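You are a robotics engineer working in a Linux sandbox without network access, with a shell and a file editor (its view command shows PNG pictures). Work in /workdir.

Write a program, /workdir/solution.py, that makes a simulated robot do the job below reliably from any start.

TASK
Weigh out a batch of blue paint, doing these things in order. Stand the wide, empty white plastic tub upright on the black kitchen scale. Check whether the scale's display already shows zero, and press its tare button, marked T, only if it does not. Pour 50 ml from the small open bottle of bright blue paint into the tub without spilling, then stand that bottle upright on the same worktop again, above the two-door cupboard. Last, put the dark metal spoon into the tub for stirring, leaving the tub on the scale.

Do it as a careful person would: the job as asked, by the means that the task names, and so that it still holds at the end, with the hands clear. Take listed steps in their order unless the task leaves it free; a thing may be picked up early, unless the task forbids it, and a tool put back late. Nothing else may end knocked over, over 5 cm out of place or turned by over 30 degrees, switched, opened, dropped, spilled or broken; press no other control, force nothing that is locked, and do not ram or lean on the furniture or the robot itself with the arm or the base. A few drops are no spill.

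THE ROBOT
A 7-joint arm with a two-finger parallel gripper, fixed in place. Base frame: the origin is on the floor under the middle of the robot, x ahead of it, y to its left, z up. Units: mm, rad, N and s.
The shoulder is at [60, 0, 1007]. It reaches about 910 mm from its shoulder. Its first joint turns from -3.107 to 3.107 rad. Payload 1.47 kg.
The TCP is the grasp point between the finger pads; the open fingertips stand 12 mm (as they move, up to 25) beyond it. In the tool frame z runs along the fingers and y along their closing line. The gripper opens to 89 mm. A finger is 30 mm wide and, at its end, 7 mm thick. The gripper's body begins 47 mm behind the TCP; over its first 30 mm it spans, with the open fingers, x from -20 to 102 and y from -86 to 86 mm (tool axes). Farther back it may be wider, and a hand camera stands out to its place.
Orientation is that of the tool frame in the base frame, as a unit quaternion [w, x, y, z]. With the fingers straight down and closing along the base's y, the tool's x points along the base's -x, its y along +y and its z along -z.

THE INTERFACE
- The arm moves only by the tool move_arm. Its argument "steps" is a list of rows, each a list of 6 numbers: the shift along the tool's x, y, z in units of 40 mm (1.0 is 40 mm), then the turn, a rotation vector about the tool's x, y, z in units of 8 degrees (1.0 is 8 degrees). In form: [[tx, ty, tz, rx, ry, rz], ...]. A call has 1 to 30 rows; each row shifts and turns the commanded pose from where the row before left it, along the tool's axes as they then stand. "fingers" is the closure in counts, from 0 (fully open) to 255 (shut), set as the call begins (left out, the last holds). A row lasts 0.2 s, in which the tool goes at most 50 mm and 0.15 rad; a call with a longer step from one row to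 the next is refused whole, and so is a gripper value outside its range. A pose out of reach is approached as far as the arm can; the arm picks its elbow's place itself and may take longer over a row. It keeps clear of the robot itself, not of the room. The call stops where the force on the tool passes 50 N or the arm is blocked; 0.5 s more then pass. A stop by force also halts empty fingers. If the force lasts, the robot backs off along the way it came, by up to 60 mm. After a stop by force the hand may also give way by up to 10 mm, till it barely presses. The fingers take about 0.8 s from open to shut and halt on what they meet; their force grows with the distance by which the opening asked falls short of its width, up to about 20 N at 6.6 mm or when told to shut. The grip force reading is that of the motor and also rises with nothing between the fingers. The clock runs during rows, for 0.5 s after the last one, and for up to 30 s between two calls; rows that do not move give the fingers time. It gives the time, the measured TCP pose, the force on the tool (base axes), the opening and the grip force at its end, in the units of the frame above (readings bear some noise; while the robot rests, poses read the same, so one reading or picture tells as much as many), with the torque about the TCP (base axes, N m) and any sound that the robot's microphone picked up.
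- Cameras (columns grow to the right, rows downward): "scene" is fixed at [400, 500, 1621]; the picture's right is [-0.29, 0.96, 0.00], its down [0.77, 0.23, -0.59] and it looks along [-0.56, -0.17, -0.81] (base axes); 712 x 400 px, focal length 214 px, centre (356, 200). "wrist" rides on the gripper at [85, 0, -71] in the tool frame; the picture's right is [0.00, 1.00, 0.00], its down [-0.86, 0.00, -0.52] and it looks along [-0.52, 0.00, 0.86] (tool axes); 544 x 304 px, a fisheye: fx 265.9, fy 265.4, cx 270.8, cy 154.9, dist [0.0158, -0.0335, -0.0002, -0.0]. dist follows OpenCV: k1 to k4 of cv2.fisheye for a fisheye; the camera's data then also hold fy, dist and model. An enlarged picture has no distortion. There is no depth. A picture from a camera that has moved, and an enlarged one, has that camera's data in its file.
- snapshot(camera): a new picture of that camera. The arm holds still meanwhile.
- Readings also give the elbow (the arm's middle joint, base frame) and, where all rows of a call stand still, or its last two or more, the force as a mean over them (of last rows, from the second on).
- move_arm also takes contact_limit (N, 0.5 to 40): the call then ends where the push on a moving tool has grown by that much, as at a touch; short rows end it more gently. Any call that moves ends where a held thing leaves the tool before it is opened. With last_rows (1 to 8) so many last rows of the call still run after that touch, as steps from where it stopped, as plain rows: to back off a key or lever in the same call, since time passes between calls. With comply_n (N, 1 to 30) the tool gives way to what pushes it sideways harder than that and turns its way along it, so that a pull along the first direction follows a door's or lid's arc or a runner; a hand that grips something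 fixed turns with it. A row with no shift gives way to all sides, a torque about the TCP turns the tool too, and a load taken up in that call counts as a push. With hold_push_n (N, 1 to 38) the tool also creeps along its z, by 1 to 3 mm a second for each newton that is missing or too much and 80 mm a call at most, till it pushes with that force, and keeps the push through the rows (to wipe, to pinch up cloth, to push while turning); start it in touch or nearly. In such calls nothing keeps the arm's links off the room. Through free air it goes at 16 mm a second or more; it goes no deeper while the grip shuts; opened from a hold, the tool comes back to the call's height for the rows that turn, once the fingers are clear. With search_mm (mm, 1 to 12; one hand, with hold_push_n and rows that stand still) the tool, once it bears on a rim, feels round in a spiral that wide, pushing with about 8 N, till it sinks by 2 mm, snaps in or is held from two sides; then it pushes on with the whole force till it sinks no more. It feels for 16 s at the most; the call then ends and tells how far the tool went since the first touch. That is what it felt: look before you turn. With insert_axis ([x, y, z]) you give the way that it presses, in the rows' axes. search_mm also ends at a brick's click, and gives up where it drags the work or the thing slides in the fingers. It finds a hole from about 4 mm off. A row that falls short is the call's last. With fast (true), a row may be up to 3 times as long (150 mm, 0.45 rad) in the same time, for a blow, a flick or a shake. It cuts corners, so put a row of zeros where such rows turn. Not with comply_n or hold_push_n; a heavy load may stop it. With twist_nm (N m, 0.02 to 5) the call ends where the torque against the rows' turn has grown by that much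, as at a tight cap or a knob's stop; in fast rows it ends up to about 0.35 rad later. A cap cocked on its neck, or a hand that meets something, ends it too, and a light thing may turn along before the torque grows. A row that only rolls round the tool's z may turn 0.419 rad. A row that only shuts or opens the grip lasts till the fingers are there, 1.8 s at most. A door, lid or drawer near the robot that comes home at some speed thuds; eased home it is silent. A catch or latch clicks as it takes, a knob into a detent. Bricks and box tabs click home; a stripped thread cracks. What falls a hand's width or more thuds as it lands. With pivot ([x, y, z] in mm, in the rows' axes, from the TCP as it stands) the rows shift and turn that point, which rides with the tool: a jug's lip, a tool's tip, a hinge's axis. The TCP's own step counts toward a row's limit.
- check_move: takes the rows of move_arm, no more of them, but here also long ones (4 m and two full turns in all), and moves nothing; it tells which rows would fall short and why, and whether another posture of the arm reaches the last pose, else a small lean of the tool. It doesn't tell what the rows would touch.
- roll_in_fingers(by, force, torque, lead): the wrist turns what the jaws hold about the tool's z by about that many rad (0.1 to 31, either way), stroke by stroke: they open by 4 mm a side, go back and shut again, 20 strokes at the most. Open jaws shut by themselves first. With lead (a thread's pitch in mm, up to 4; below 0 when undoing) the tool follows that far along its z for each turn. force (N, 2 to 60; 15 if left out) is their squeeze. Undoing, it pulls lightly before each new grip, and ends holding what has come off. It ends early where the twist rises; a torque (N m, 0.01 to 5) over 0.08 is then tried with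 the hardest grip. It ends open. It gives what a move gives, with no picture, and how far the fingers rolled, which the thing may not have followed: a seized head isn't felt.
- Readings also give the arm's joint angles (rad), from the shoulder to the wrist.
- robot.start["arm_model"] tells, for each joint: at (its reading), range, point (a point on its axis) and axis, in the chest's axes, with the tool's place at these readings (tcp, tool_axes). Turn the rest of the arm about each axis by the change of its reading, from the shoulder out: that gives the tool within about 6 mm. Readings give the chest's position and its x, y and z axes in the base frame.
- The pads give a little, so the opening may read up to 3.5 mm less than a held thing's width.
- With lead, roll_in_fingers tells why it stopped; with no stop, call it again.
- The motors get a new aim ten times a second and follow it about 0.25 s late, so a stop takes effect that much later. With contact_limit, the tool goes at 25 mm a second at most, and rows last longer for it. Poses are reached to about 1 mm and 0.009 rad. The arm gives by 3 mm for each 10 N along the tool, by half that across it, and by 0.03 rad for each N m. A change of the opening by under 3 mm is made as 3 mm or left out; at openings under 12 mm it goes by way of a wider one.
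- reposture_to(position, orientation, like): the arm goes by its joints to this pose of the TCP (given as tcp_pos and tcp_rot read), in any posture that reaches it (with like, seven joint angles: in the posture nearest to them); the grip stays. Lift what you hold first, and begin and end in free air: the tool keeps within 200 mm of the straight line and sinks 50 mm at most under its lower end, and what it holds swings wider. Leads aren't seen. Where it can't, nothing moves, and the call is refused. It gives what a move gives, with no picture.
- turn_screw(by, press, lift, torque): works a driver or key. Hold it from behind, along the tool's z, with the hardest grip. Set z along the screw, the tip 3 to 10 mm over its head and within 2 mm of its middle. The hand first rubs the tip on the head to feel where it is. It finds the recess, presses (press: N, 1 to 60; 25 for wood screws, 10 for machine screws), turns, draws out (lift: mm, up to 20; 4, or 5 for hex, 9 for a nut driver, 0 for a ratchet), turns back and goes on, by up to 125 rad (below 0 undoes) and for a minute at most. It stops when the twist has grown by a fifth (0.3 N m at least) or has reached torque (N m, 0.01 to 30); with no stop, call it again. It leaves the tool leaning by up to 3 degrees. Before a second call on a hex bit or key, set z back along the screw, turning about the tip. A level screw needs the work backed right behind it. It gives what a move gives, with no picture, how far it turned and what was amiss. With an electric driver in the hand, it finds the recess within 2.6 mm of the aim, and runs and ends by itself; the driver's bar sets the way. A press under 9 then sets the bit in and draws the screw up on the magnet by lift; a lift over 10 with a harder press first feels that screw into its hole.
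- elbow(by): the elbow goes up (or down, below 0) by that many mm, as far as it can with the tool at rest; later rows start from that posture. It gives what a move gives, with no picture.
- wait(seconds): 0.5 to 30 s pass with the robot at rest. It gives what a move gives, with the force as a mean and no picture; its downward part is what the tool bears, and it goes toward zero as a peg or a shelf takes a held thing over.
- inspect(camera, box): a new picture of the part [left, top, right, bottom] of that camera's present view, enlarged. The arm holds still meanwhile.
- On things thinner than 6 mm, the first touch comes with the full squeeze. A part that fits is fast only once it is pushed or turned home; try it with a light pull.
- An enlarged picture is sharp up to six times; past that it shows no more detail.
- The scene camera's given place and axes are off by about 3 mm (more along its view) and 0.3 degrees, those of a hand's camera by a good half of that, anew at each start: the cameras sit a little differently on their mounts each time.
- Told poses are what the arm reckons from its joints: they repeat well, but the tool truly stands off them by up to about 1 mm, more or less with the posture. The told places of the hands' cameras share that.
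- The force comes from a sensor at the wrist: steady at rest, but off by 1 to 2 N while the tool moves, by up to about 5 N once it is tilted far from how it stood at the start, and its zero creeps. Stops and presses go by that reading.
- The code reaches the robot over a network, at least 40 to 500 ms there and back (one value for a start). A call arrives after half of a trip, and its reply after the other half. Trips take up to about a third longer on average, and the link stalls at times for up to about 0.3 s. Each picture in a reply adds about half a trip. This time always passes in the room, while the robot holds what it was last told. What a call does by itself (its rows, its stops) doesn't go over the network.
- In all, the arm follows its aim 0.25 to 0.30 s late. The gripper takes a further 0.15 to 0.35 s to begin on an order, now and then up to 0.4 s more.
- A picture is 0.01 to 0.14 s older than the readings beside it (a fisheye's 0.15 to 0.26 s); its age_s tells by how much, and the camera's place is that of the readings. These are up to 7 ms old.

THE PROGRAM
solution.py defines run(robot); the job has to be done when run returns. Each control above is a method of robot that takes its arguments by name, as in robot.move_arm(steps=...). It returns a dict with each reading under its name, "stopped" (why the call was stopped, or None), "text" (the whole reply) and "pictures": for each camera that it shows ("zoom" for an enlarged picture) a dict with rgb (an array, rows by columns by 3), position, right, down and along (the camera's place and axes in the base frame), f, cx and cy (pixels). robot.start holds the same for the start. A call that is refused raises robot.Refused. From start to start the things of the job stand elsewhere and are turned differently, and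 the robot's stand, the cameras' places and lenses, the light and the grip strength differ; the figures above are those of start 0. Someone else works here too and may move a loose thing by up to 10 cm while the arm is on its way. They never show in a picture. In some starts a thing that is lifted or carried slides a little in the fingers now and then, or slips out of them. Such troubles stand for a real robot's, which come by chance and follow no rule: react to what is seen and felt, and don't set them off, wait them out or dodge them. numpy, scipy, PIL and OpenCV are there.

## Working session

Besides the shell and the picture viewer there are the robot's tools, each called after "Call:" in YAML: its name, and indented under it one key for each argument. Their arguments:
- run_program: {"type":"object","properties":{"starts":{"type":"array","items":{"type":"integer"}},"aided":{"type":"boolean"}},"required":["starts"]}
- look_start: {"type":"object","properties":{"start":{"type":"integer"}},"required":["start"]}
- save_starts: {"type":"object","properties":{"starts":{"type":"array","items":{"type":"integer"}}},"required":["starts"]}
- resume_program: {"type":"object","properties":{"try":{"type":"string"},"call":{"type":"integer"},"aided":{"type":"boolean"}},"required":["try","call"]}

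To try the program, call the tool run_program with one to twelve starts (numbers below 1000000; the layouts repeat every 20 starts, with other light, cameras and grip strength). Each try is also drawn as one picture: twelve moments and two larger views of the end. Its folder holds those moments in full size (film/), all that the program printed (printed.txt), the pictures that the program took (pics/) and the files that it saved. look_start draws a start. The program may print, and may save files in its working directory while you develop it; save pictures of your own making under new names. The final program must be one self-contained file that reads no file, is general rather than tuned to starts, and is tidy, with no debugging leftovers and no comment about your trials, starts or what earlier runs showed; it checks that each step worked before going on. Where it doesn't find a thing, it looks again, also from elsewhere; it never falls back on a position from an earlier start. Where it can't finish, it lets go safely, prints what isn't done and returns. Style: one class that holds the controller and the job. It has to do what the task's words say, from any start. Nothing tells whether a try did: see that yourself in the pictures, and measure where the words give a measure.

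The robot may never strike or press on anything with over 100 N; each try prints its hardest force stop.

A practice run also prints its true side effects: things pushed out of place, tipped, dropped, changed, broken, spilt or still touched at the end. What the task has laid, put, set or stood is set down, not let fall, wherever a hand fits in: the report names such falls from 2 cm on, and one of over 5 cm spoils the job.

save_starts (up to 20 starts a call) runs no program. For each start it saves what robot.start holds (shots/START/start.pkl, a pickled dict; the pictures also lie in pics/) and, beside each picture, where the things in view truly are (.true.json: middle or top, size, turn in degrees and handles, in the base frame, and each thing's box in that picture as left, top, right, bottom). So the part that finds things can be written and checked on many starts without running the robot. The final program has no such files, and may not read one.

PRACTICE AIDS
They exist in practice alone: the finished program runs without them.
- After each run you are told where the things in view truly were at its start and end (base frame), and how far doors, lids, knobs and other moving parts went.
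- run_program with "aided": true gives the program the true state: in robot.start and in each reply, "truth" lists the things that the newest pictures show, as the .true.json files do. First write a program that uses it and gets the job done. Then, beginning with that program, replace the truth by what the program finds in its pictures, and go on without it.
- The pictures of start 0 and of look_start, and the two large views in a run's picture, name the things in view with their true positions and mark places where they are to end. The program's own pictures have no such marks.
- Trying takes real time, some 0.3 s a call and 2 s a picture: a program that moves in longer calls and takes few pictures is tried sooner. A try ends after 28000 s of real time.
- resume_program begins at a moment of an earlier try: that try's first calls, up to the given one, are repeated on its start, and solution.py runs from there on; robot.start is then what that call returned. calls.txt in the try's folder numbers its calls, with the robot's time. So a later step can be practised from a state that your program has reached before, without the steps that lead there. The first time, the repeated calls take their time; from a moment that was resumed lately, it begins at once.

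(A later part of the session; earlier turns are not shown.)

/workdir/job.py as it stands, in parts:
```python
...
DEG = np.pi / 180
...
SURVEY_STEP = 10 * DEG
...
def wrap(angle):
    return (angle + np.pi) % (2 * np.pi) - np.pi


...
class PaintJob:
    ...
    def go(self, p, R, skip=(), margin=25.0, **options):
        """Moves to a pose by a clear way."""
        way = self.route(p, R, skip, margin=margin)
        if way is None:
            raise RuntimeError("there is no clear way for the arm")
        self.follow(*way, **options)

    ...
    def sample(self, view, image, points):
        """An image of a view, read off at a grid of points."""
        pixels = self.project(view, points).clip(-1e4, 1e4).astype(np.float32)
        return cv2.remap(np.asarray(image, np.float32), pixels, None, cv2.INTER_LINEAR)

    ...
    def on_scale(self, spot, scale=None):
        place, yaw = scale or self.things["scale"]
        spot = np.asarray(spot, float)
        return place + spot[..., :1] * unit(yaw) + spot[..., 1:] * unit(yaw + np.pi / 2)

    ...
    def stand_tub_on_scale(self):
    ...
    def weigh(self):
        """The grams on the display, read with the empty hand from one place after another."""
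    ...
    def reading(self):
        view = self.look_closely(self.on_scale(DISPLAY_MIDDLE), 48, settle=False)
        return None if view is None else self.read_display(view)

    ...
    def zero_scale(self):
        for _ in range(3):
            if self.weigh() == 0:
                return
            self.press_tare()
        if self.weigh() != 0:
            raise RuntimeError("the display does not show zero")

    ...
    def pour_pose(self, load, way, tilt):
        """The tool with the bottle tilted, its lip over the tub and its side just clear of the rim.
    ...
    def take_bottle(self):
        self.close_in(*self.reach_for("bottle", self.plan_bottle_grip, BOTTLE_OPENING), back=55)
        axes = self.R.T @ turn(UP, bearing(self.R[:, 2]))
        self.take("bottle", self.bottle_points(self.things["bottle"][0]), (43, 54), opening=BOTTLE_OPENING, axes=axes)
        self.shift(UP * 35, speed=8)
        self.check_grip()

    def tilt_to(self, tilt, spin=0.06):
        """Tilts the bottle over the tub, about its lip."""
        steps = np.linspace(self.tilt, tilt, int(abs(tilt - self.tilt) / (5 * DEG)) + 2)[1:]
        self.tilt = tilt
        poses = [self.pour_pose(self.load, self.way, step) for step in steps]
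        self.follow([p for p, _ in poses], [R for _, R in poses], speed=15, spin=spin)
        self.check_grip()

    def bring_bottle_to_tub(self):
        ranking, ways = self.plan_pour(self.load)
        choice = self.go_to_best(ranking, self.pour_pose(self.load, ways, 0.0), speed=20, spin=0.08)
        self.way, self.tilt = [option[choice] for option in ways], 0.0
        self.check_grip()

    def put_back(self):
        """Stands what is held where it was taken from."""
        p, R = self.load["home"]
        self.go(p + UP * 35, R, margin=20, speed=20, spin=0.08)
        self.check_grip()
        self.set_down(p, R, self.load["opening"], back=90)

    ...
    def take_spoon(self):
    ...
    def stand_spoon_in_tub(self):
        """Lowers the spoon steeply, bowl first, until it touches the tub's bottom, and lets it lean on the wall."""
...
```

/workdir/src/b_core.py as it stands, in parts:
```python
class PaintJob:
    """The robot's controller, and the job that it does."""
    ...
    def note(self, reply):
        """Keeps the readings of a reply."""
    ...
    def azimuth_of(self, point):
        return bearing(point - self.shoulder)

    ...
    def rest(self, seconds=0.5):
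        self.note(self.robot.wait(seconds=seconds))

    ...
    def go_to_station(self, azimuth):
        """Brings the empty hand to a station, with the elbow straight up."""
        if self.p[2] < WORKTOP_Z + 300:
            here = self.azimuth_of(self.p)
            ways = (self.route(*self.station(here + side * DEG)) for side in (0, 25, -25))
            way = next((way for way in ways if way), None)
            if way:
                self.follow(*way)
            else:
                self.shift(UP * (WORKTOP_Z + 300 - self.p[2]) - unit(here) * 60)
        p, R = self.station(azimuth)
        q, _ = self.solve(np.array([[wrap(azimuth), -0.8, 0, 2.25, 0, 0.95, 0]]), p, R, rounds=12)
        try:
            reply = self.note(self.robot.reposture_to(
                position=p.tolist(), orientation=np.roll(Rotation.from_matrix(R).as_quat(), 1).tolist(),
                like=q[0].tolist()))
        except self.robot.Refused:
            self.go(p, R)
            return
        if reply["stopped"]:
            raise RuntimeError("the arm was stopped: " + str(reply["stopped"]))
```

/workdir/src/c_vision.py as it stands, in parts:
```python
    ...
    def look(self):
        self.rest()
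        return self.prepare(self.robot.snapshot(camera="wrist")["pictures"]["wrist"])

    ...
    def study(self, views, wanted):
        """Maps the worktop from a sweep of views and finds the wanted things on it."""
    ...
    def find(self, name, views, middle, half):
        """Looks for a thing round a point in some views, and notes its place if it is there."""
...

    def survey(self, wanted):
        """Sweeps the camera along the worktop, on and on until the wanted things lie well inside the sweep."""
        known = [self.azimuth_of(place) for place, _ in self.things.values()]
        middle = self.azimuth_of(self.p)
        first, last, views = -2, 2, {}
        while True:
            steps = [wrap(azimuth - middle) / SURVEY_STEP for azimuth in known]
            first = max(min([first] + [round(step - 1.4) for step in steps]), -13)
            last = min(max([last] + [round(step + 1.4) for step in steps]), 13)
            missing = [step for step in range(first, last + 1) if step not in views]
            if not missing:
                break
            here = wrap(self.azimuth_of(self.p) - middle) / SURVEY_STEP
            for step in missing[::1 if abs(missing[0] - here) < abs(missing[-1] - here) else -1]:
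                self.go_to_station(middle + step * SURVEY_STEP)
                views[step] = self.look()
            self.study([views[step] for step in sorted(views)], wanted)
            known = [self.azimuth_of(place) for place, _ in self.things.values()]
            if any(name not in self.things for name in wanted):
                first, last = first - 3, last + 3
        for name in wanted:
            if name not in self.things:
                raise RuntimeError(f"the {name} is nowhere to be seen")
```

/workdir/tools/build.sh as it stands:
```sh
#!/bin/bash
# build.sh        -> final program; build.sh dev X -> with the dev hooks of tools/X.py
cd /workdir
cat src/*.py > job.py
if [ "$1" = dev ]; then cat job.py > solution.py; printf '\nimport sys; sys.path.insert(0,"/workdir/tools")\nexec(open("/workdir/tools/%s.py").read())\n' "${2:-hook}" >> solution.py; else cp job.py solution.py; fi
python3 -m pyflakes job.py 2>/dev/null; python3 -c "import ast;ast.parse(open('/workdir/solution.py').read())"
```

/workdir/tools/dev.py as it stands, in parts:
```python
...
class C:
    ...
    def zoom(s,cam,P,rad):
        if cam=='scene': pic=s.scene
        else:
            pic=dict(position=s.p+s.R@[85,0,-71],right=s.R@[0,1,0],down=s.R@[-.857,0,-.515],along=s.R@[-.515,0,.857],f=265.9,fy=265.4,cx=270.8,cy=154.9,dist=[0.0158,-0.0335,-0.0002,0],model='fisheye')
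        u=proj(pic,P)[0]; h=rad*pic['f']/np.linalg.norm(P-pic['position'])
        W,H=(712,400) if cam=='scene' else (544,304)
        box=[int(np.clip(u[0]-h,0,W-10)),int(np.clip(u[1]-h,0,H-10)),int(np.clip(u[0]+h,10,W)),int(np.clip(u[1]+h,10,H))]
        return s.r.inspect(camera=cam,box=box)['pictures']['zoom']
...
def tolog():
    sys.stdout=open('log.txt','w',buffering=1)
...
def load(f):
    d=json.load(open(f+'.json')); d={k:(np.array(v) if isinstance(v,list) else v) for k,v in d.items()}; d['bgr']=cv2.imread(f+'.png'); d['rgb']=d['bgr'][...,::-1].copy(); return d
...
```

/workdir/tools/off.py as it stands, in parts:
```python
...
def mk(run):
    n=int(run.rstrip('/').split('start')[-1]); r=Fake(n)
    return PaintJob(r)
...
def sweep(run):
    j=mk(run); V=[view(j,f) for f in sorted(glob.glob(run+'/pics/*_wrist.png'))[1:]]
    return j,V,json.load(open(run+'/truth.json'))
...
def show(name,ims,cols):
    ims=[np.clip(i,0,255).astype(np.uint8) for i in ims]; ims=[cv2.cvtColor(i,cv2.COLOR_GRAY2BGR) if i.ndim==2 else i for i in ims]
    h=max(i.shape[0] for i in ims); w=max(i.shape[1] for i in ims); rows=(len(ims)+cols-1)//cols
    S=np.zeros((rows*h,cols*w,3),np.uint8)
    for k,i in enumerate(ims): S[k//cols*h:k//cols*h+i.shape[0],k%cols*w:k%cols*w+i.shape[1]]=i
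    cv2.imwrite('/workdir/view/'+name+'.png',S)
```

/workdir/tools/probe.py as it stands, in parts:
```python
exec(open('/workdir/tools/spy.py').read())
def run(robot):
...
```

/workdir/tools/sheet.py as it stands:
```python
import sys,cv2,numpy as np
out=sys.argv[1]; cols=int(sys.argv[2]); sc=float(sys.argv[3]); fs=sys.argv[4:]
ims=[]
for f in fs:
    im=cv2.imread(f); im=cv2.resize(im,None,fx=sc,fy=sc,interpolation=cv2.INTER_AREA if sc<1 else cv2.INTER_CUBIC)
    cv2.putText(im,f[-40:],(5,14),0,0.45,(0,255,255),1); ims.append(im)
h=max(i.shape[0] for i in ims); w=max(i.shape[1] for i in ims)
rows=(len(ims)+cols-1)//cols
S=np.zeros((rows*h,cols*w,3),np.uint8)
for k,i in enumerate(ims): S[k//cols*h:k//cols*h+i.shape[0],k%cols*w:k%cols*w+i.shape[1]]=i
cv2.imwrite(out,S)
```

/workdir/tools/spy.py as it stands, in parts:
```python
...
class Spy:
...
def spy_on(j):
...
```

```bash
cd /workdir && d=$(ls -d runs/*_start32 | tail -1); echo $d; cat $d/log.txt | cut -c1-150
```

```text
runs/013_start32
20 True [ 0.34 -0.83  0.01  2.3   0.01  0.9  -0.01] [-109.9, -59.0, 1244.0] None 0.6
10 True [ 0.17 -0.83  0.    2.3   0.01  0.9  -0.01] [-116.8, -30.9, 1243.9] None 0.7
0 True [ 0.   -0.82 -0.    2.3   0.    0.9   0.  ] [-119.1, -1.0, 1244.9] None 0.3
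-10 True [-0.17 -0.82 -0.01  2.3  -0.01  0.9   0.01] [-116.9, 30.1, 1245.2] None 0.9
-20 True [-0.34 -0.83 -0.01  2.3  -0.01  0.9   0.01] [-110.1, 58.8, 1244.0] None 0.7
-30 True [-0.51 -0.83 -0.01  2.3  -0.01  0.9   0.01] [-97.1, 87.9, 1244.0] None 0.6
-40 True [-0.7  -0.82  0.    2.3   0.01  0.9  -0.01] [-76.9, 116.1, 1245.0] None 0.8
-50 True [-0.86 -0.83 -0.01  2.3  -0.01  0.9   0.01] [-56.9, 136.0, 1244.1] None 0.4
-60 True REFUSED it found no way there; nothing moved
-60 False [-0.46 -0.89 -0.32  2.27 -0.53  1.01  0.4 ] [-124.1, 72.8, 1229.9] None 0.6
-70 True REFUSED it found no way there; nothing moved
-70 False [-0.57 -0.91 -0.35  2.27 -0.58  1.04  0.44] [-119.0, 92.9, 1226.0] None 0.8
-80 True REFUSED it found no way there; nothing moved
-80 False [-0.75 -0.91 -0.34  2.27 -0.57  1.03  0.43] [-98.0, 124.0, 1225.9] None 0.6
-90 True [-1.59 -0.83  0.01  2.3   0.02  0.9  -0.02] [63.9, 180.2, 1244.1] None 0.5
-50 True [-0.87 -0.82  0.    2.3  -0.01  0.9   0.  ] [-55.1, 138.1, 1243.9] None 0.7
-30 True [-0.52 -0.83 -0.01  2.3  -0.01  0.9   0.01] [-96.9, 88.0, 1244.1] None 0.2
0 True [-0.   -0.83  0.01  2.3  -0.    0.9   0.01] [-120.0, 1.0, 1243.9] None 0.5
40 True [ 0.68 -0.82  0.01  2.3   0.01  0.9  -0.01] [-80.0, -112.0, 1245.0] None 0.9
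80 True [ 1.36 -0.82  0.02  2.3   0.03  0.9  -0.02] [22.1, -174.9, 1245.0] None 0.5
100 True [ 1.7  -0.82  0.03  2.3   0.04  0.9  -0.02] [82.1, -177.9, 1245.1] None 0.4
110 True [ 1.88 -0.82  0.03  2.3   0.04  0.9  -0.03] [113.0, -170.9, 1245.1] None 0.4
120 True REFUSED it found no way there; nothing moved
120 False REFUSED it found no way there; nothing moved
-50 True [-0.87 -0.83 -0.    2.3  -0.    0.9   0.  ] [-57.1, 137.0, 1244.0] None 0.3
True
40 True [ 0.68 -0.83  0.01  2.3   0.02  0.9  -0.01] [-80.0, -112.0, 1244.1] None 1.0
True
-60 True REFUSED it found no way there; nothing moved
False
```

```bash
cd /workdir && python3 - <<'EOF'
s=open('src/b_core.py').read()
i=s.index("        try:\n            reply = self.note(self.robot.reposture_to(")
s=s[:i]+'''        pose = {"position": p.tolist(), "orientation": np.roll(Rotation.from_matrix(R).as_quat(), 1).tolist()}
        try:
            reply = self.robot.reposture_to(**pose, like=q[0].tolist())
        except self.robot.Refused:
            reply = self.robot.reposture_to(**pose)
        if self.note(reply)["stopped"]:
            raise RuntimeError("the arm was stopped: " + str(reply["stopped"]))
'''
s=s.replace("with the elbow straight up.","with the elbow straight up if it has room.")
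open('src/b_core.py','w').write(s)
s=open('src/c_vision.py').read()
i=s.index("    def survey(self, wanted):")
s=s[:i]+'''    def survey(self, wanted):
        """Sweeps the camera along the worktop, farther and farther until the wanted things lie well inside the sweep."""
        start = self.azimuth_of(self.p)
        views, ends, limits = {}, [-2, 2], [-13, 13]
        while True:
            steps = [wrap(self.azimuth_of(place) - start) / SURVEY_STEP for place, _ in self.things.values()]
            ends = [max(min([ends[0]] + [round(step - 1.4) for step in steps]), limits[0]),
                    min(max([ends[1]] + [round(step + 1.4) for step in steps]), limits[1])]
            if ends[0] in views and ends[1] in views:
                break
            for side, run in enumerate((range(0, ends[0] - 1, -1), range(1, ends[1] + 1))):
                for step in (step for step in run if step not in views):
                    try:
                        self.go_to_station(start + step * SURVEY_STEP)
                    except self.robot.Refused:
                        limits[side] = step + (1, -1)[side]
                        break
                    views[step] = self.look()
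            if len(views) < 3:
                raise RuntimeError("the camera cannot be brought over the worktop")
            self.study([views[step] for step in sorted(views)], wanted)
            if any(name not in self.things for name in wanted):
                ends = [ends[0] - 3, ends[1] + 3]
        for name in wanted:
            if name not in self.things:
                raise RuntimeError(f"the {name} is nowhere to be seen")
'''
open('src/c_vision.py','w').write(s)
EOF
cat >> tools/spy.py <<'EOF'
def dump(j,name):
    pickle.dump(({k:v for k,v in j.__dict__.items() if k!='robot' and not callable(v)},j.robot.n),open(name+'.pkl','wb')); print('STATE',name,'call',j.robot.n)
def restore(robot,path):
    j=PaintJob.__new__(PaintJob); d,n=pickle.load(open(path,'rb')); j.__dict__.update(d); j.robot=Spy(robot); j.robot.n=n; spy_on(j); j.rest(); return j
EOF
cat > tools/cal.py <<'EOF'
exec(open('/workdir/tools/spy.py').read())
def run(robot):
    tolog(); j=PaintJob(Spy(robot)); spy_on(j)
    def hold(a,n,spin=.06,w=.5):
        j.tilt_to(a*DEG,spin); out=[]
        for k in range(n):
            r=j.reading(); out.append('%.1f:%s'%(j.time,r)); j.rest(w)
        print('TILT',a,' '.join(out))
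    try:
        j.survey(['tub','bottle','scale','spoon'])
        j.stand_tub_on_scale(); j.zero_scale()
        j.go_to_station(j.azimuth_of(j.things['bottle'][0]))
        j.take_bottle(); dump(j,'lifted'); j.bring_bottle_to_tub(); j.look(); j.tilt_to(55*DEG); dump(j,'tilted')
        hold(76,8); hold(76,10,w=4)
        for a in (74,72,70,66,60,50): hold(a,4)
        hold(80,8); hold(50,5,spin=.1)
        hold(95,10,w=4); hold(50,5,spin=.1)
        j.tilt_to(0.); j.look()
        j.put_back(); j.find('bottle',[j.look()],j.things['bottle'][0],100)
        j.go_to_station(j.azimuth_of(j.things['spoon'][0])); dump(j,'spoon')
        j.take_spoon(); j.look(); j.stand_spoon_in_tub(); j.look(); j.weigh()
    except Exception: traceback.print_exc(file=sys.stdout); j.look()
EOF
bash tools/build.sh dev cal
```

```text
(no output)
```

Call:
run_program:
  starts: [0]
  aided: true

```text
start 0: the program ran to its end; ended at 529 s after 343 calls; force stops 0; side effects: none; picture: runs/014_start0/film.png
truly, at the start (base frame, mm): rinse tub middle [296.0, 346.0, 930.0], turned -66.0 degrees; kitchen scale pan top [213.0, 619.0, 888.0], turned -45.0 degrees; kitchen scale tare button middle [178.0, 506.0, 889.0], slid to -0.0 (shut 0.0, open 2.0); cyan paint bottle middle [366.0, 462.0, 930.0], turned -11.0 degrees; paint cupboard worktop top [480.0, 380.0, 870.0], turned -45.0 degrees; old spoon middle [548.0, 85.0, 873.0], turned -106.0 degrees
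truly, at the end (base frame, mm): rinse tub middle [211.0, 621.0, 948.0], turned -65.0 degrees; kitchen scale pan top [213.0, 619.0, 888.0], turned -45.0 degrees; kitchen scale tare button middle [178.0, 506.0, 889.0], slid to -0.0 (shut 0.0, open 2.0); cyan paint bottle middle [366.0, 463.0, 930.0], turned -11.0 degrees; paint cupboard worktop top [480.0, 380.0, 870.0], turned -45.0 degrees; old spoon middle [233.0, 630.0, 953.0], turned 15.0 degrees; mixing cup middle [-7.0, 672.0, 917.0], turned 45.0 degrees; mixing cup middle [106.0, 728.0, 917.0], turned 45.0 degrees; kitchen scale middle [200.0, 606.0, 879.0], turned -45.0 degrees; mixing cup middle [149.0, 856.0, 917.0], turned 45.0 degrees
truly, parts that move: kitchen scale tare button slides from 0 (shut) to 2 (open) mm: -0 at the start, -0 to 1.6 on the way, -0 at the end; right paint cupboard door turns from 0 (shut) to 108 (open) degrees: 0 at the start, 0 to 0 on the way, 0 at the end
```

```bash
cd /workdir && d=$(ls -d runs/*_start0 | tail -1); echo $d; grep -v "^  #" $d/log.txt | cut -c1-220; grep "^  #" $d/log.txt | tail -14 | cut -c1-200
```

```text
runs/014_start0
== survey (['tub', 'bottle', 'scale', 'spoon'],) call 0 t 0.0
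FIND tub 5 0.58 [296.7 348.  870. ] err [0.7 2. ] 
FIND bottle 5 0.89 [368.7 461.7 870. ] err [ 2.7 -0.3] lvl 79.0
FIND scale 5 0.89 [213.3 618.6 888. ] err [ 0.3 -0.4] yaw -0.0 
FIND spoon 5 0.51 False  
FIND tub 8 0.68 [295.8 347.2 870. ] err [-0.2  1.2] 
FIND bottle 8 0.80 [367.5 461.8 870. ] err [ 1.5 -0.2] lvl 79.7
FIND scale 8 0.91 [212.3 618.8 888. ] err [-0.7 -0.2] yaw -0.0 
FIND spoon 8 0.87 [547.2  82.6 870. ] err [-0.8 -2.4] yaw -2.0 tilt 4 
FIND tub 13 0.66 [296.4 347.6 870. ] err [0.4 1.6] 
FIND bottle 13 0.78 [364.9 461.5 870. ] err [-1.1 -0.5] lvl 82.1
FIND scale 13 0.90 [211.4 619.7 888. ] err [-1.6  0.7] yaw -0.0 
FIND spoon 13 0.93 [547.5  85.9 870. ] err [-0.5  0.9] yaw -1.0 tilt 4 
== stand_tub_on_scale () call 41 t 51.7
FIND tub 1 0.37 False  
== survey (['tub'],) call 46 t 70.1
FIND tub 10 0.61 [325.1 257.5 870. ] err [0.1 0.5] 
FIND tub 1 0.64 [325.1 258.  870. ] err [0.1 1. ] 
FIND scale 1 0.59 False  
FIND tub 1 0.69 [211.4 622.7 888. ] err [0.4 1.7] 
== weigh () call 95 t 138.8
FIND scale 1 0.89 [213.4 618.7 888. ] err [ 0.4 -0.3] yaw -0.0 
== -> 35
== press_tare () call 102 t 147.7
FIND scale 1 0.87 [213.4 618.7 888. ] err [ 0.4 -0.3] yaw -0.0 
== weigh () call 110 t 166.7
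FIND scale 1 0.89 [213.4 618.7 888. ] err [ 0.4 -0.3] yaw -0.0 
== -> 0
== take_bottle () call 119 t 181.8
FIND bottle 1 0.80 [365.6 461.5 870. ] err [-0.4 -0.5] lvl 73.7
STATE lifted call 129
== bring_bottle_to_tub () call 129 t 205.3
STATE tilted call 134
TILT 76 220.2:13 221.8:24 223.3:30 224.9:33 226.5:36 228.0:38 229.6:40 231.2:41
TILT 76 233.9:44 239.0:38 244.0:40 249.1:41 254.2:41 259.2:42 264.3:42 269.4:43 274.4:43 279.5:43
TILT 74 285.7:43 287.3:43 288.9:43 290.5:43
TILT 72 293.2:43 294.8:43 296.4:43 298.0:43
TILT 70 300.7:43 302.3:43 303.9:43 305.4:43
TILT 66 308.4:43 309.9:43 311.5:43 313.1:43
TILT 60 316.1:52 317.6:43 319.2:43 320.8:43
TILT 50 323.9:43 325.5:43 327.1:43 328.7:43
TILT 80 333.4:48 335.0:57 336.6:60 338.2:62 339.8:63 341.3:65 342.9:66 344.5:67
TILT 50 348.6:60 350.2:60 351.8:60 353.4:60 355.0:60
TILT 95 360.8:97 365.8:None 370.9:None 376.0:None 381.1:None 386.2:None 391.2:None 396.3:None 401.4:None 406.5:None
TILT 50 414.5:None 416.0:None 417.6:None 419.2:None 420.7:None
== put_back () call 289 t 427.8
FIND bottle 1 0.00 False  
STATE spoon call 299
== take_spoon () call 299 t 455.3
FIND spoon 1 0.76 [547.5  82.5 870. ] err [-0.5 -2.5] yaw 0.0 tilt 4 
== stand_spoon_in_tub () call 311 t 478.2
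== weigh () call 320 t 506.4
FIND scale 1 0.88 [213.4 618.7 888. ] err [ 0.4 -0.3] yaw -0.0 
FIND scale 1 0.89 [212.4 619.7 888. ] err [-0.6  0.7] yaw -0.0 
FIND scale 1 0.88 [213.4 618.7 888. ] err [ 0.4 -0.3] yaw -0.0 
Traceback (most recent call last):
  File "<string>", line 21, in run
  File "<string>", line 32, in w
  File "solution.py", line 1031, in weigh
    raise RuntimeError("the display cannot be read")
RuntimeError: the display cannot be read
  #305 t468.2 9  [533.6, 35.4, 907.4] op 35.5 q [-0.4  0.1  0.4  2.2  0.2  0.9  1.7]  
  #306 t470.8 14 {'contact_limit': 3} [534.5, 35.3, 896.8] op 36.0 q [-0.4  0.1  0.4  2.2  0.2  0.8  1.7] STOP stopped in row 9: the force on the tool changed by as much as was asked; the commanded po
  #307 t471.9 2  [534.3, 35.1, 898.9] op 35.5 q [-0.4  0.1  0.4  2.2  0.2  0.8  1.7]  
  #308 t474.5 6 {'fingers': 255} [533.4, 35.1, 899.1] op 13.2 q [-0.4  0.1  0.4  2.2  0.2  0.8  1.7]  
  #309 t477.0 9  [533.9, 35.4, 939.4] op 13.2 q [-0.4  0.   0.4  2.1  0.2  1.   1.7]  
  #313 t485.6 30  [409.3, 482.6, 1140.4] op 13.2 q [ 0.7  0.5  0.7  1.1 -0.9  1.7  1.7]  
  #314 t488.9 13  [222.1, 625.4, 1166.8] op 13.2 q [ 1.   0.5  0.8  1.3 -1.3  1.5  1.6]  
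  #315 t494.8 15 {'contact_limit': 3} [220.7, 625.3, 1046.4] op 13.2 q [ 1.   0.5  0.8  1.6 -1.3  1.4  1.8]  
  #316 t499.1 18 {'contact_limit': 2} [221.0, 625.3, 1017.2] op 13.2 q [ 1.   0.5  0.8  1.6 -1.3  1.4  1.9]  
  #317 t501.5 6 {'fingers': 169} [221.0, 625.3, 1017.2] op 30.0 q [ 1.   0.5  0.8  1.6 -1.3  1.4  1.9]  
  #318 t505.2 15  [189.3, 616.8, 1150.7] op 30.0 q [ 1.1  0.4  0.8  1.4 -1.3  1.6  1.7]  
  #322 t509.7 10  [88.2, 494.6, 1053.6] op 30.0 q [ 0.8 -0.3  0.8  2.2 -0.2  0.8  0.9]  
  #329 t515.9 4  [144.3, 437.1, 1053.1] op 30.0 q [ 0.9 -0.5  0.5  2.4 -0.1  0.8  0.7]  
  #336 t523.2 9  [30.1, 552.2, 1054.7] op 30.0 q [ 0.8  0.   1.   1.9 -0.6  1.   1.3]  
```

```bash
cd /workdir && ./py - <<'EOF'
from off import *
run='runs/014_start0'; j=mk(run); sc=(np.array([213,619,888.]),-45*DEG); ims=[]
fs=sorted(glob.glob(run+'/pics/*zoom.png'))
for f in fs[-21:]:
    v=load(f[:-4]); u,w=np.meshgrid(np.arange(-38,38,.4),np.arange(-86,-122,-.4))
    ims.append(j.sample(v,v['bgr'],j.on_scale(np.stack([u,w],-1),sc)))
show('a',ims,7)
EOF
f=($(ls runs/014_start0/pics/*wrist.png | tail -8)); python3 tools/sheet.py view/b.png 3 1 ${f[@]:0:6}
```

```text
(no output)
```

View /workdir/view/a.png

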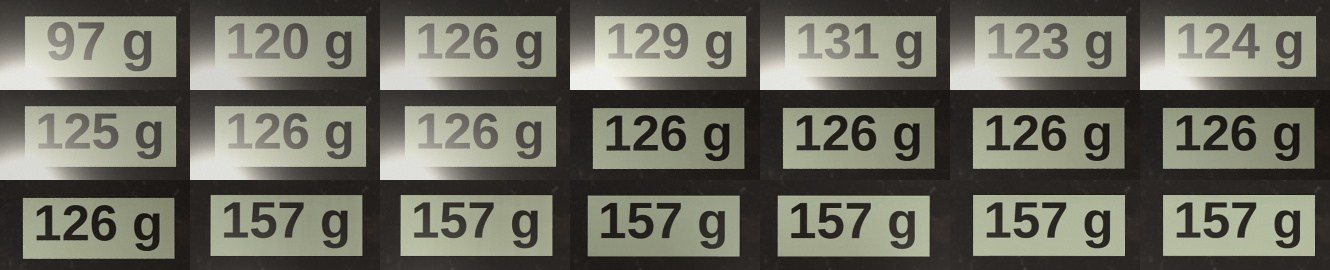

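View /workdir/view/b.png

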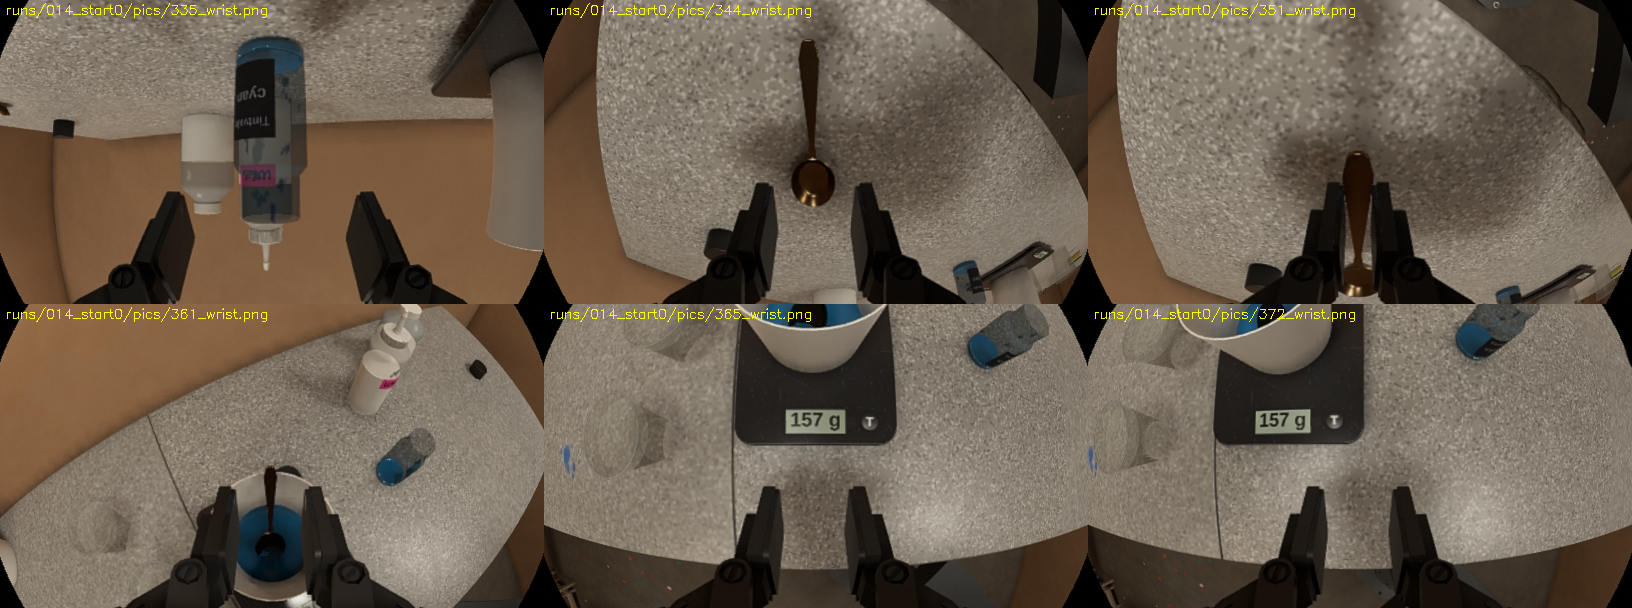

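```bash
cd /workdir && cat > tools/cal2.py <<'EOF'
exec(open('/workdir/tools/spy.py').read())
def run(robot):
    tolog(); j=restore(robot,'/workdir/runs/014_start0/lifted.pkl')
    d,_=pickle.load(open('/workdir/runs/014_start0/tilted.pkl','rb')); j.way=d['way']; j.tilt=0.
    j.things['tub']=(np.array([420,400,850.]),0.)
    p,R=j.pour_pose(j.load,j.way,0.); j.things.pop('tub'); j.go(p,R); j.things['tub']=(np.array([420,400,850.]),0.)
    j.tilt_to(76*DEG); j.rest(20); j.tilt_to(95*DEG); j.rest(26); j.rest(26); j.tilt_to(0.); j.look()
EOF
bash tools/build.sh dev cal2; sed -n 127,131p runs/014_start0/calls.txt
```

```text
127 205.3 s move_arm
128 205.9 s check_move
129 211.2 s move_arm
130 212.4 s wait
131 212.6 s snapshot
```

Call:
resume_program:
  try: "014_start0"
  call: 129
  aided: true

```text
start 0: the program ran to its end; ended at 307 s after 11 calls; force stops 0; side effects: spilled 114 ml or g; bottle cyan is still touched; something was spilt; picture: runs/015_start0/film.png
truly, at the start (base frame, mm): rinse tub middle [296.0, 346.0, 930.0], turned -66.0 degrees; kitchen scale pan top [213.0, 619.0, 888.0], turned -45.0 degrees; kitchen scale tare button middle [178.0, 506.0, 889.0], slid to -0.0 (shut 0.0, open 2.0); cyan paint bottle middle [366.0, 462.0, 930.0], turned -11.0 degrees; paint cupboard worktop top [480.0, 380.0, 870.0], turned -45.0 degrees; old spoon middle [548.0, 85.0, 873.0], turned -106.0 degrees
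truly, at the end (base frame, mm): rinse tub middle [210.0, 622.0, 948.0], turned -65.0 degrees; kitchen scale pan top [213.0, 619.0, 888.0], turned -45.0 degrees; cyan paint bottle middle [388.0, 402.0, 1073.0], turned -7.0 degrees; paint cupboard worktop top [480.0, 380.0, 870.0], turned -45.0 degrees; old spoon middle [548.0, 85.0, 873.0], turned -106.0 degrees; white nozzle cap middle [497.0, 521.0, 1053.0], turned -45.0 degrees; white squeeze bottle middle [497.0, 521.0, 955.0], turned -45.0 degrees; white paint bottle middle [624.0, 479.0, 945.0], turned -45.0 degrees; kitchen scale middle [200.0, 606.0, 879.0], turned -45.0 degrees; cyan bottle cap middle [707.0, 212.0, 885.0], turned 45.0 degrees
truly, parts that move: kitchen scale tare button slides from 0 (shut) to 2 (open) mm: -0 at the start, -0 to 1.6 on the way, -0 at the end; left paint cupboard door turns from 0 (shut) to 108 (open) degrees: 0 at the start, 0 to 0 on the way, 0 at the end
```

```bash
cd /workdir && ls src tools runs && cat src/a_head.py && cat tools/build.sh
```

```text
runs:
002_start1
003_start0
004_start0
005_start0
006_start0
007_start0
008_start0
009_start20
009_start21
009_start22
009_start23
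009_start24
009_start25
009_start26
009_start27
009_start29
009_start30
010_start31
010_start32
010_start33
010_start34
010_start35
010_start36
010_start37
010_start38
010_start39
011_start22
011_start24
011_start30
011_start32
011_start35
011_start38
012_start0
012_start24
013_start32
014_start0
015_start0

src:
a_head.py
b_core.py
c_vision.py
d_job.py

tools:
__pycache__
build.sh
cal.py
cal2.py
dev.py
glyphs.py
kin.py
last.sh
off.py
plan_off.py
probe.py
sheet.py
spy.py
sweep.py
t1.py
t2.py
t3.py
t4.py
t5.py
tab.py
"""Weigh out a batch of blue paint.

The tub goes onto the scale, the scale is tared if need be, 50 ml are poured by
its display, the bottle goes back onto the worktop and the spoon into the tub.
Lengths are in mm, angles in rad and poses in the robot's base frame.
"""
import itertools

import cv2
import numpy as np
from scipy import ndimage, optimize
from scipy.spatial.transform import Rotation

UP = np.array([0.0, 0.0, 1.0])
DEG = np.pi / 180

# The batch.
BATCH_ML = 50.0
PAINT_G_PER_ML = 1.2

# The things. Places on the scale count from the middle of its pan, to the right
# and away from its reader; places on the spoon from its middle toward the handle.
WORKTOP_Z = 870.0
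TUB_HEIGHT, TUB_RIM, TUB_FOOT = 120.0, 62.0, 48.0
BOTTLE_HEIGHT, BOTTLE_BODY, BOTTLE_NECK, BOTTLE_SHOULDER = 120.0, 24.5, 20.0, 88.0
BOTTLE_WALL, BOTTLE_MOUTH = 1.2, 19.0
SCALE_HEIGHT, SCALE_MIDDLE, SCALE_HALF = 18.0, (0.0, -18.0), (85.0, 110.0)
DISPLAY_MIDDLE, DISPLAY_HALF = (0.0, -104.0), (30.25, 12.0)
BUTTON_MIDDLE, BUTTON_HEIGHT = (55.0, -104.0), 3.0
SPOON_HALF, SPOON_BOWL_MIDDLE, SPOON_BOWL_HALF = 77.5, -47.0, (31.0, 19.5)
LOW_CLUTTER, TALL_CLUTTER = 45.0, 220.0

# The display's figures, their pitch, and where the middle of a lone one lies on the display.
FIGURES = (
    "   .:::.       .::       ..::.      .:::.         :::   .:::::::.     .::.    .......:.    .:::.      .:::.   ",
    "  :#####:     :###:     :#####+    :#####+       :###.  :#######+   .+####+  .#########.  :#####+.   :#####:  ",
    " .##+++##.  .+####:    :###++##+  :##++###+     .####.  :##+:+++:   +##++##+  ++++++###. :##+:+##+  :##++###. ",
    " :##.  ##+  :#+:##:    +##.  +##. +#+   +##     +#+##.  +#+        :##:  +++        +#+  +##.  +##. +#+. .##+ ",
    " +#+   +##  :: .##:    :::   :##. .:.   +##.   :#+:##.  +#+        +#+             :##.  +##   :##..##:   +##.",
    " ##+   :##.    .##:          +##       .+#+   .##.:##.  +#+:+++.   +#+ .:.        .##:   :##.  +#+ .##:   :##.",
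    ".##+   :##.    .##:         :##:     ++##+.   +#: :##.  +#######:  ##++####.      +#+.    :##+##+.  ##+   +##.",
    ".##:   :##.    .##:        +##+      +###:   :#+  :##.  +##+:+###  ###+:+###     .##:     :#####+.  +##+:+###.",
    ".##+   :##.    .##:      .+##+       ::+##+ .+#.  :##.  ...   +##. ###.  +##.    +#+.    :##:..+##  .+####+##.",
    " ##+   :##.    .##:     .+##:           :##.:##:::+##+:       .##: ##+   .##:   .##:     ##+   .##:   :::.:##.",
    " +#+   +#+     .##:    .+##:     .:+.   .##::########## ...   :##: +#+   .##:   :##.    .##+   .##:       +## ",
    " :##. .##+     .##:    :##:      .###   +##..:::::+##::.##+   +##. :##.  +##.   +##.     ##+   :##: +#+  .##+ ",
    "  ###+###.  :+++###++: #########. +###++##+       :##.  +###++##:   +##++##+    +#+      :##+::##+. :###+###. ",
    "  .#####:   +########: #########:  +#####+.       :##.   +#####:    .+####+.   .##+       +#####+.   +####+.  ",
    "    .:.      ......... .........    ..::.          ..     ..:..       .::.      ...         .::.      .::.    ",
)
FIGURE_PITCH, FIGURE_MIDDLE = 12.2, (-9.8, 2.2)

# The score from which a find is trusted.
SURE = {"tub": 0.45, "scale": 0.6, "bottle": 0.5, "spoon": 0.55}

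# The robot. The arm is kept inside these joint angles, where it moves predictably.
FULL_OPENING = 89.0
JOINTS_LOW = np.array([-2.8, -1.5, -1.9, 0.62, -2.6, -1.1, -2.8])
JOINTS_HIGH = np.array([2.8, 1.5, 1.9, 2.85, 2.6, 2.7, 2.8])
SURVEY_STEP = 10 * DEG
RIM_OPENING, BOTTLE_OPENING, SPOON_OPENING = 44.0, 74.0, 36.0
LIP_SHORT, SPOON_GRIP = 14.0, 45.0


def unit(azimuth):
    """Level unit vectors."""
    return np.stack([np.cos(azimuth), np.sin(azimuth), np.zeros_like(azimuth, float)], -1)


def bearing(vector):
    return np.arctan2(vector[..., 1], vector[..., 0])


def wrap(angle):
    return (angle + np.pi) % (2 * np.pi) - np.pi


def turn(axis, angle):
    """Rotation matrices about unit axes."""
    vectors = np.asarray(axis) * np.asarray(angle, float)[..., None]
    matrices = Rotation.from_rotvec(vectors.reshape(-1, 3)).as_matrix()
    return matrices.reshape(vectors.shape + (3,))


def turn_vector(matrices):
    vectors = Rotation.from_matrix(matrices.reshape(-1, 3, 3)).as_rotvec()
    return vectors.reshape(matrices.shape[:-1])


def inverse(matrices):
    return np.swapaxes(matrices, -1, -2)


def apply(matrices, vectors):
    return np.einsum("...ij,...j->...i", matrices, vectors)


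def tool_axes(azimuth, pitch, roll=0.0):
    """The tool pointing along an azimuth and pitched down; at no roll its camera is on top."""
    return turn(UP, azimuth) @ turn([0, 1, 0], np.pi / 2 + pitch) @ turn(UP, np.pi + roll)


def combinations(*options):
    """One array for each list of options, together holding every combination."""
    return [a.ravel() for a in np.meshgrid(*options, indexing="ij")]


def blur(image, sigma):
    return cv2.GaussianBlur(np.asarray(image, np.float32), (0, 0), sigma)


#!/bin/bash
# build.sh        -> final program; build.sh dev X -> with the dev hooks of tools/X.py
cd /workdir
cat src/*.py > job.py
if [ "$1" = dev ]; then cat job.py > solution.py; printf '\nimport sys; sys.path.insert(0,"/workdir/tools")\nexec(open("/workdir/tools/%s.py").read())\n' "${2:-hook}" >> solution.py; else cp job.py solution.py; fi
python3 -m pyflakes job.py 2>/dev/null; python3 -c "import ast;ast.parse(open('/workdir/solution.py').read())"
```

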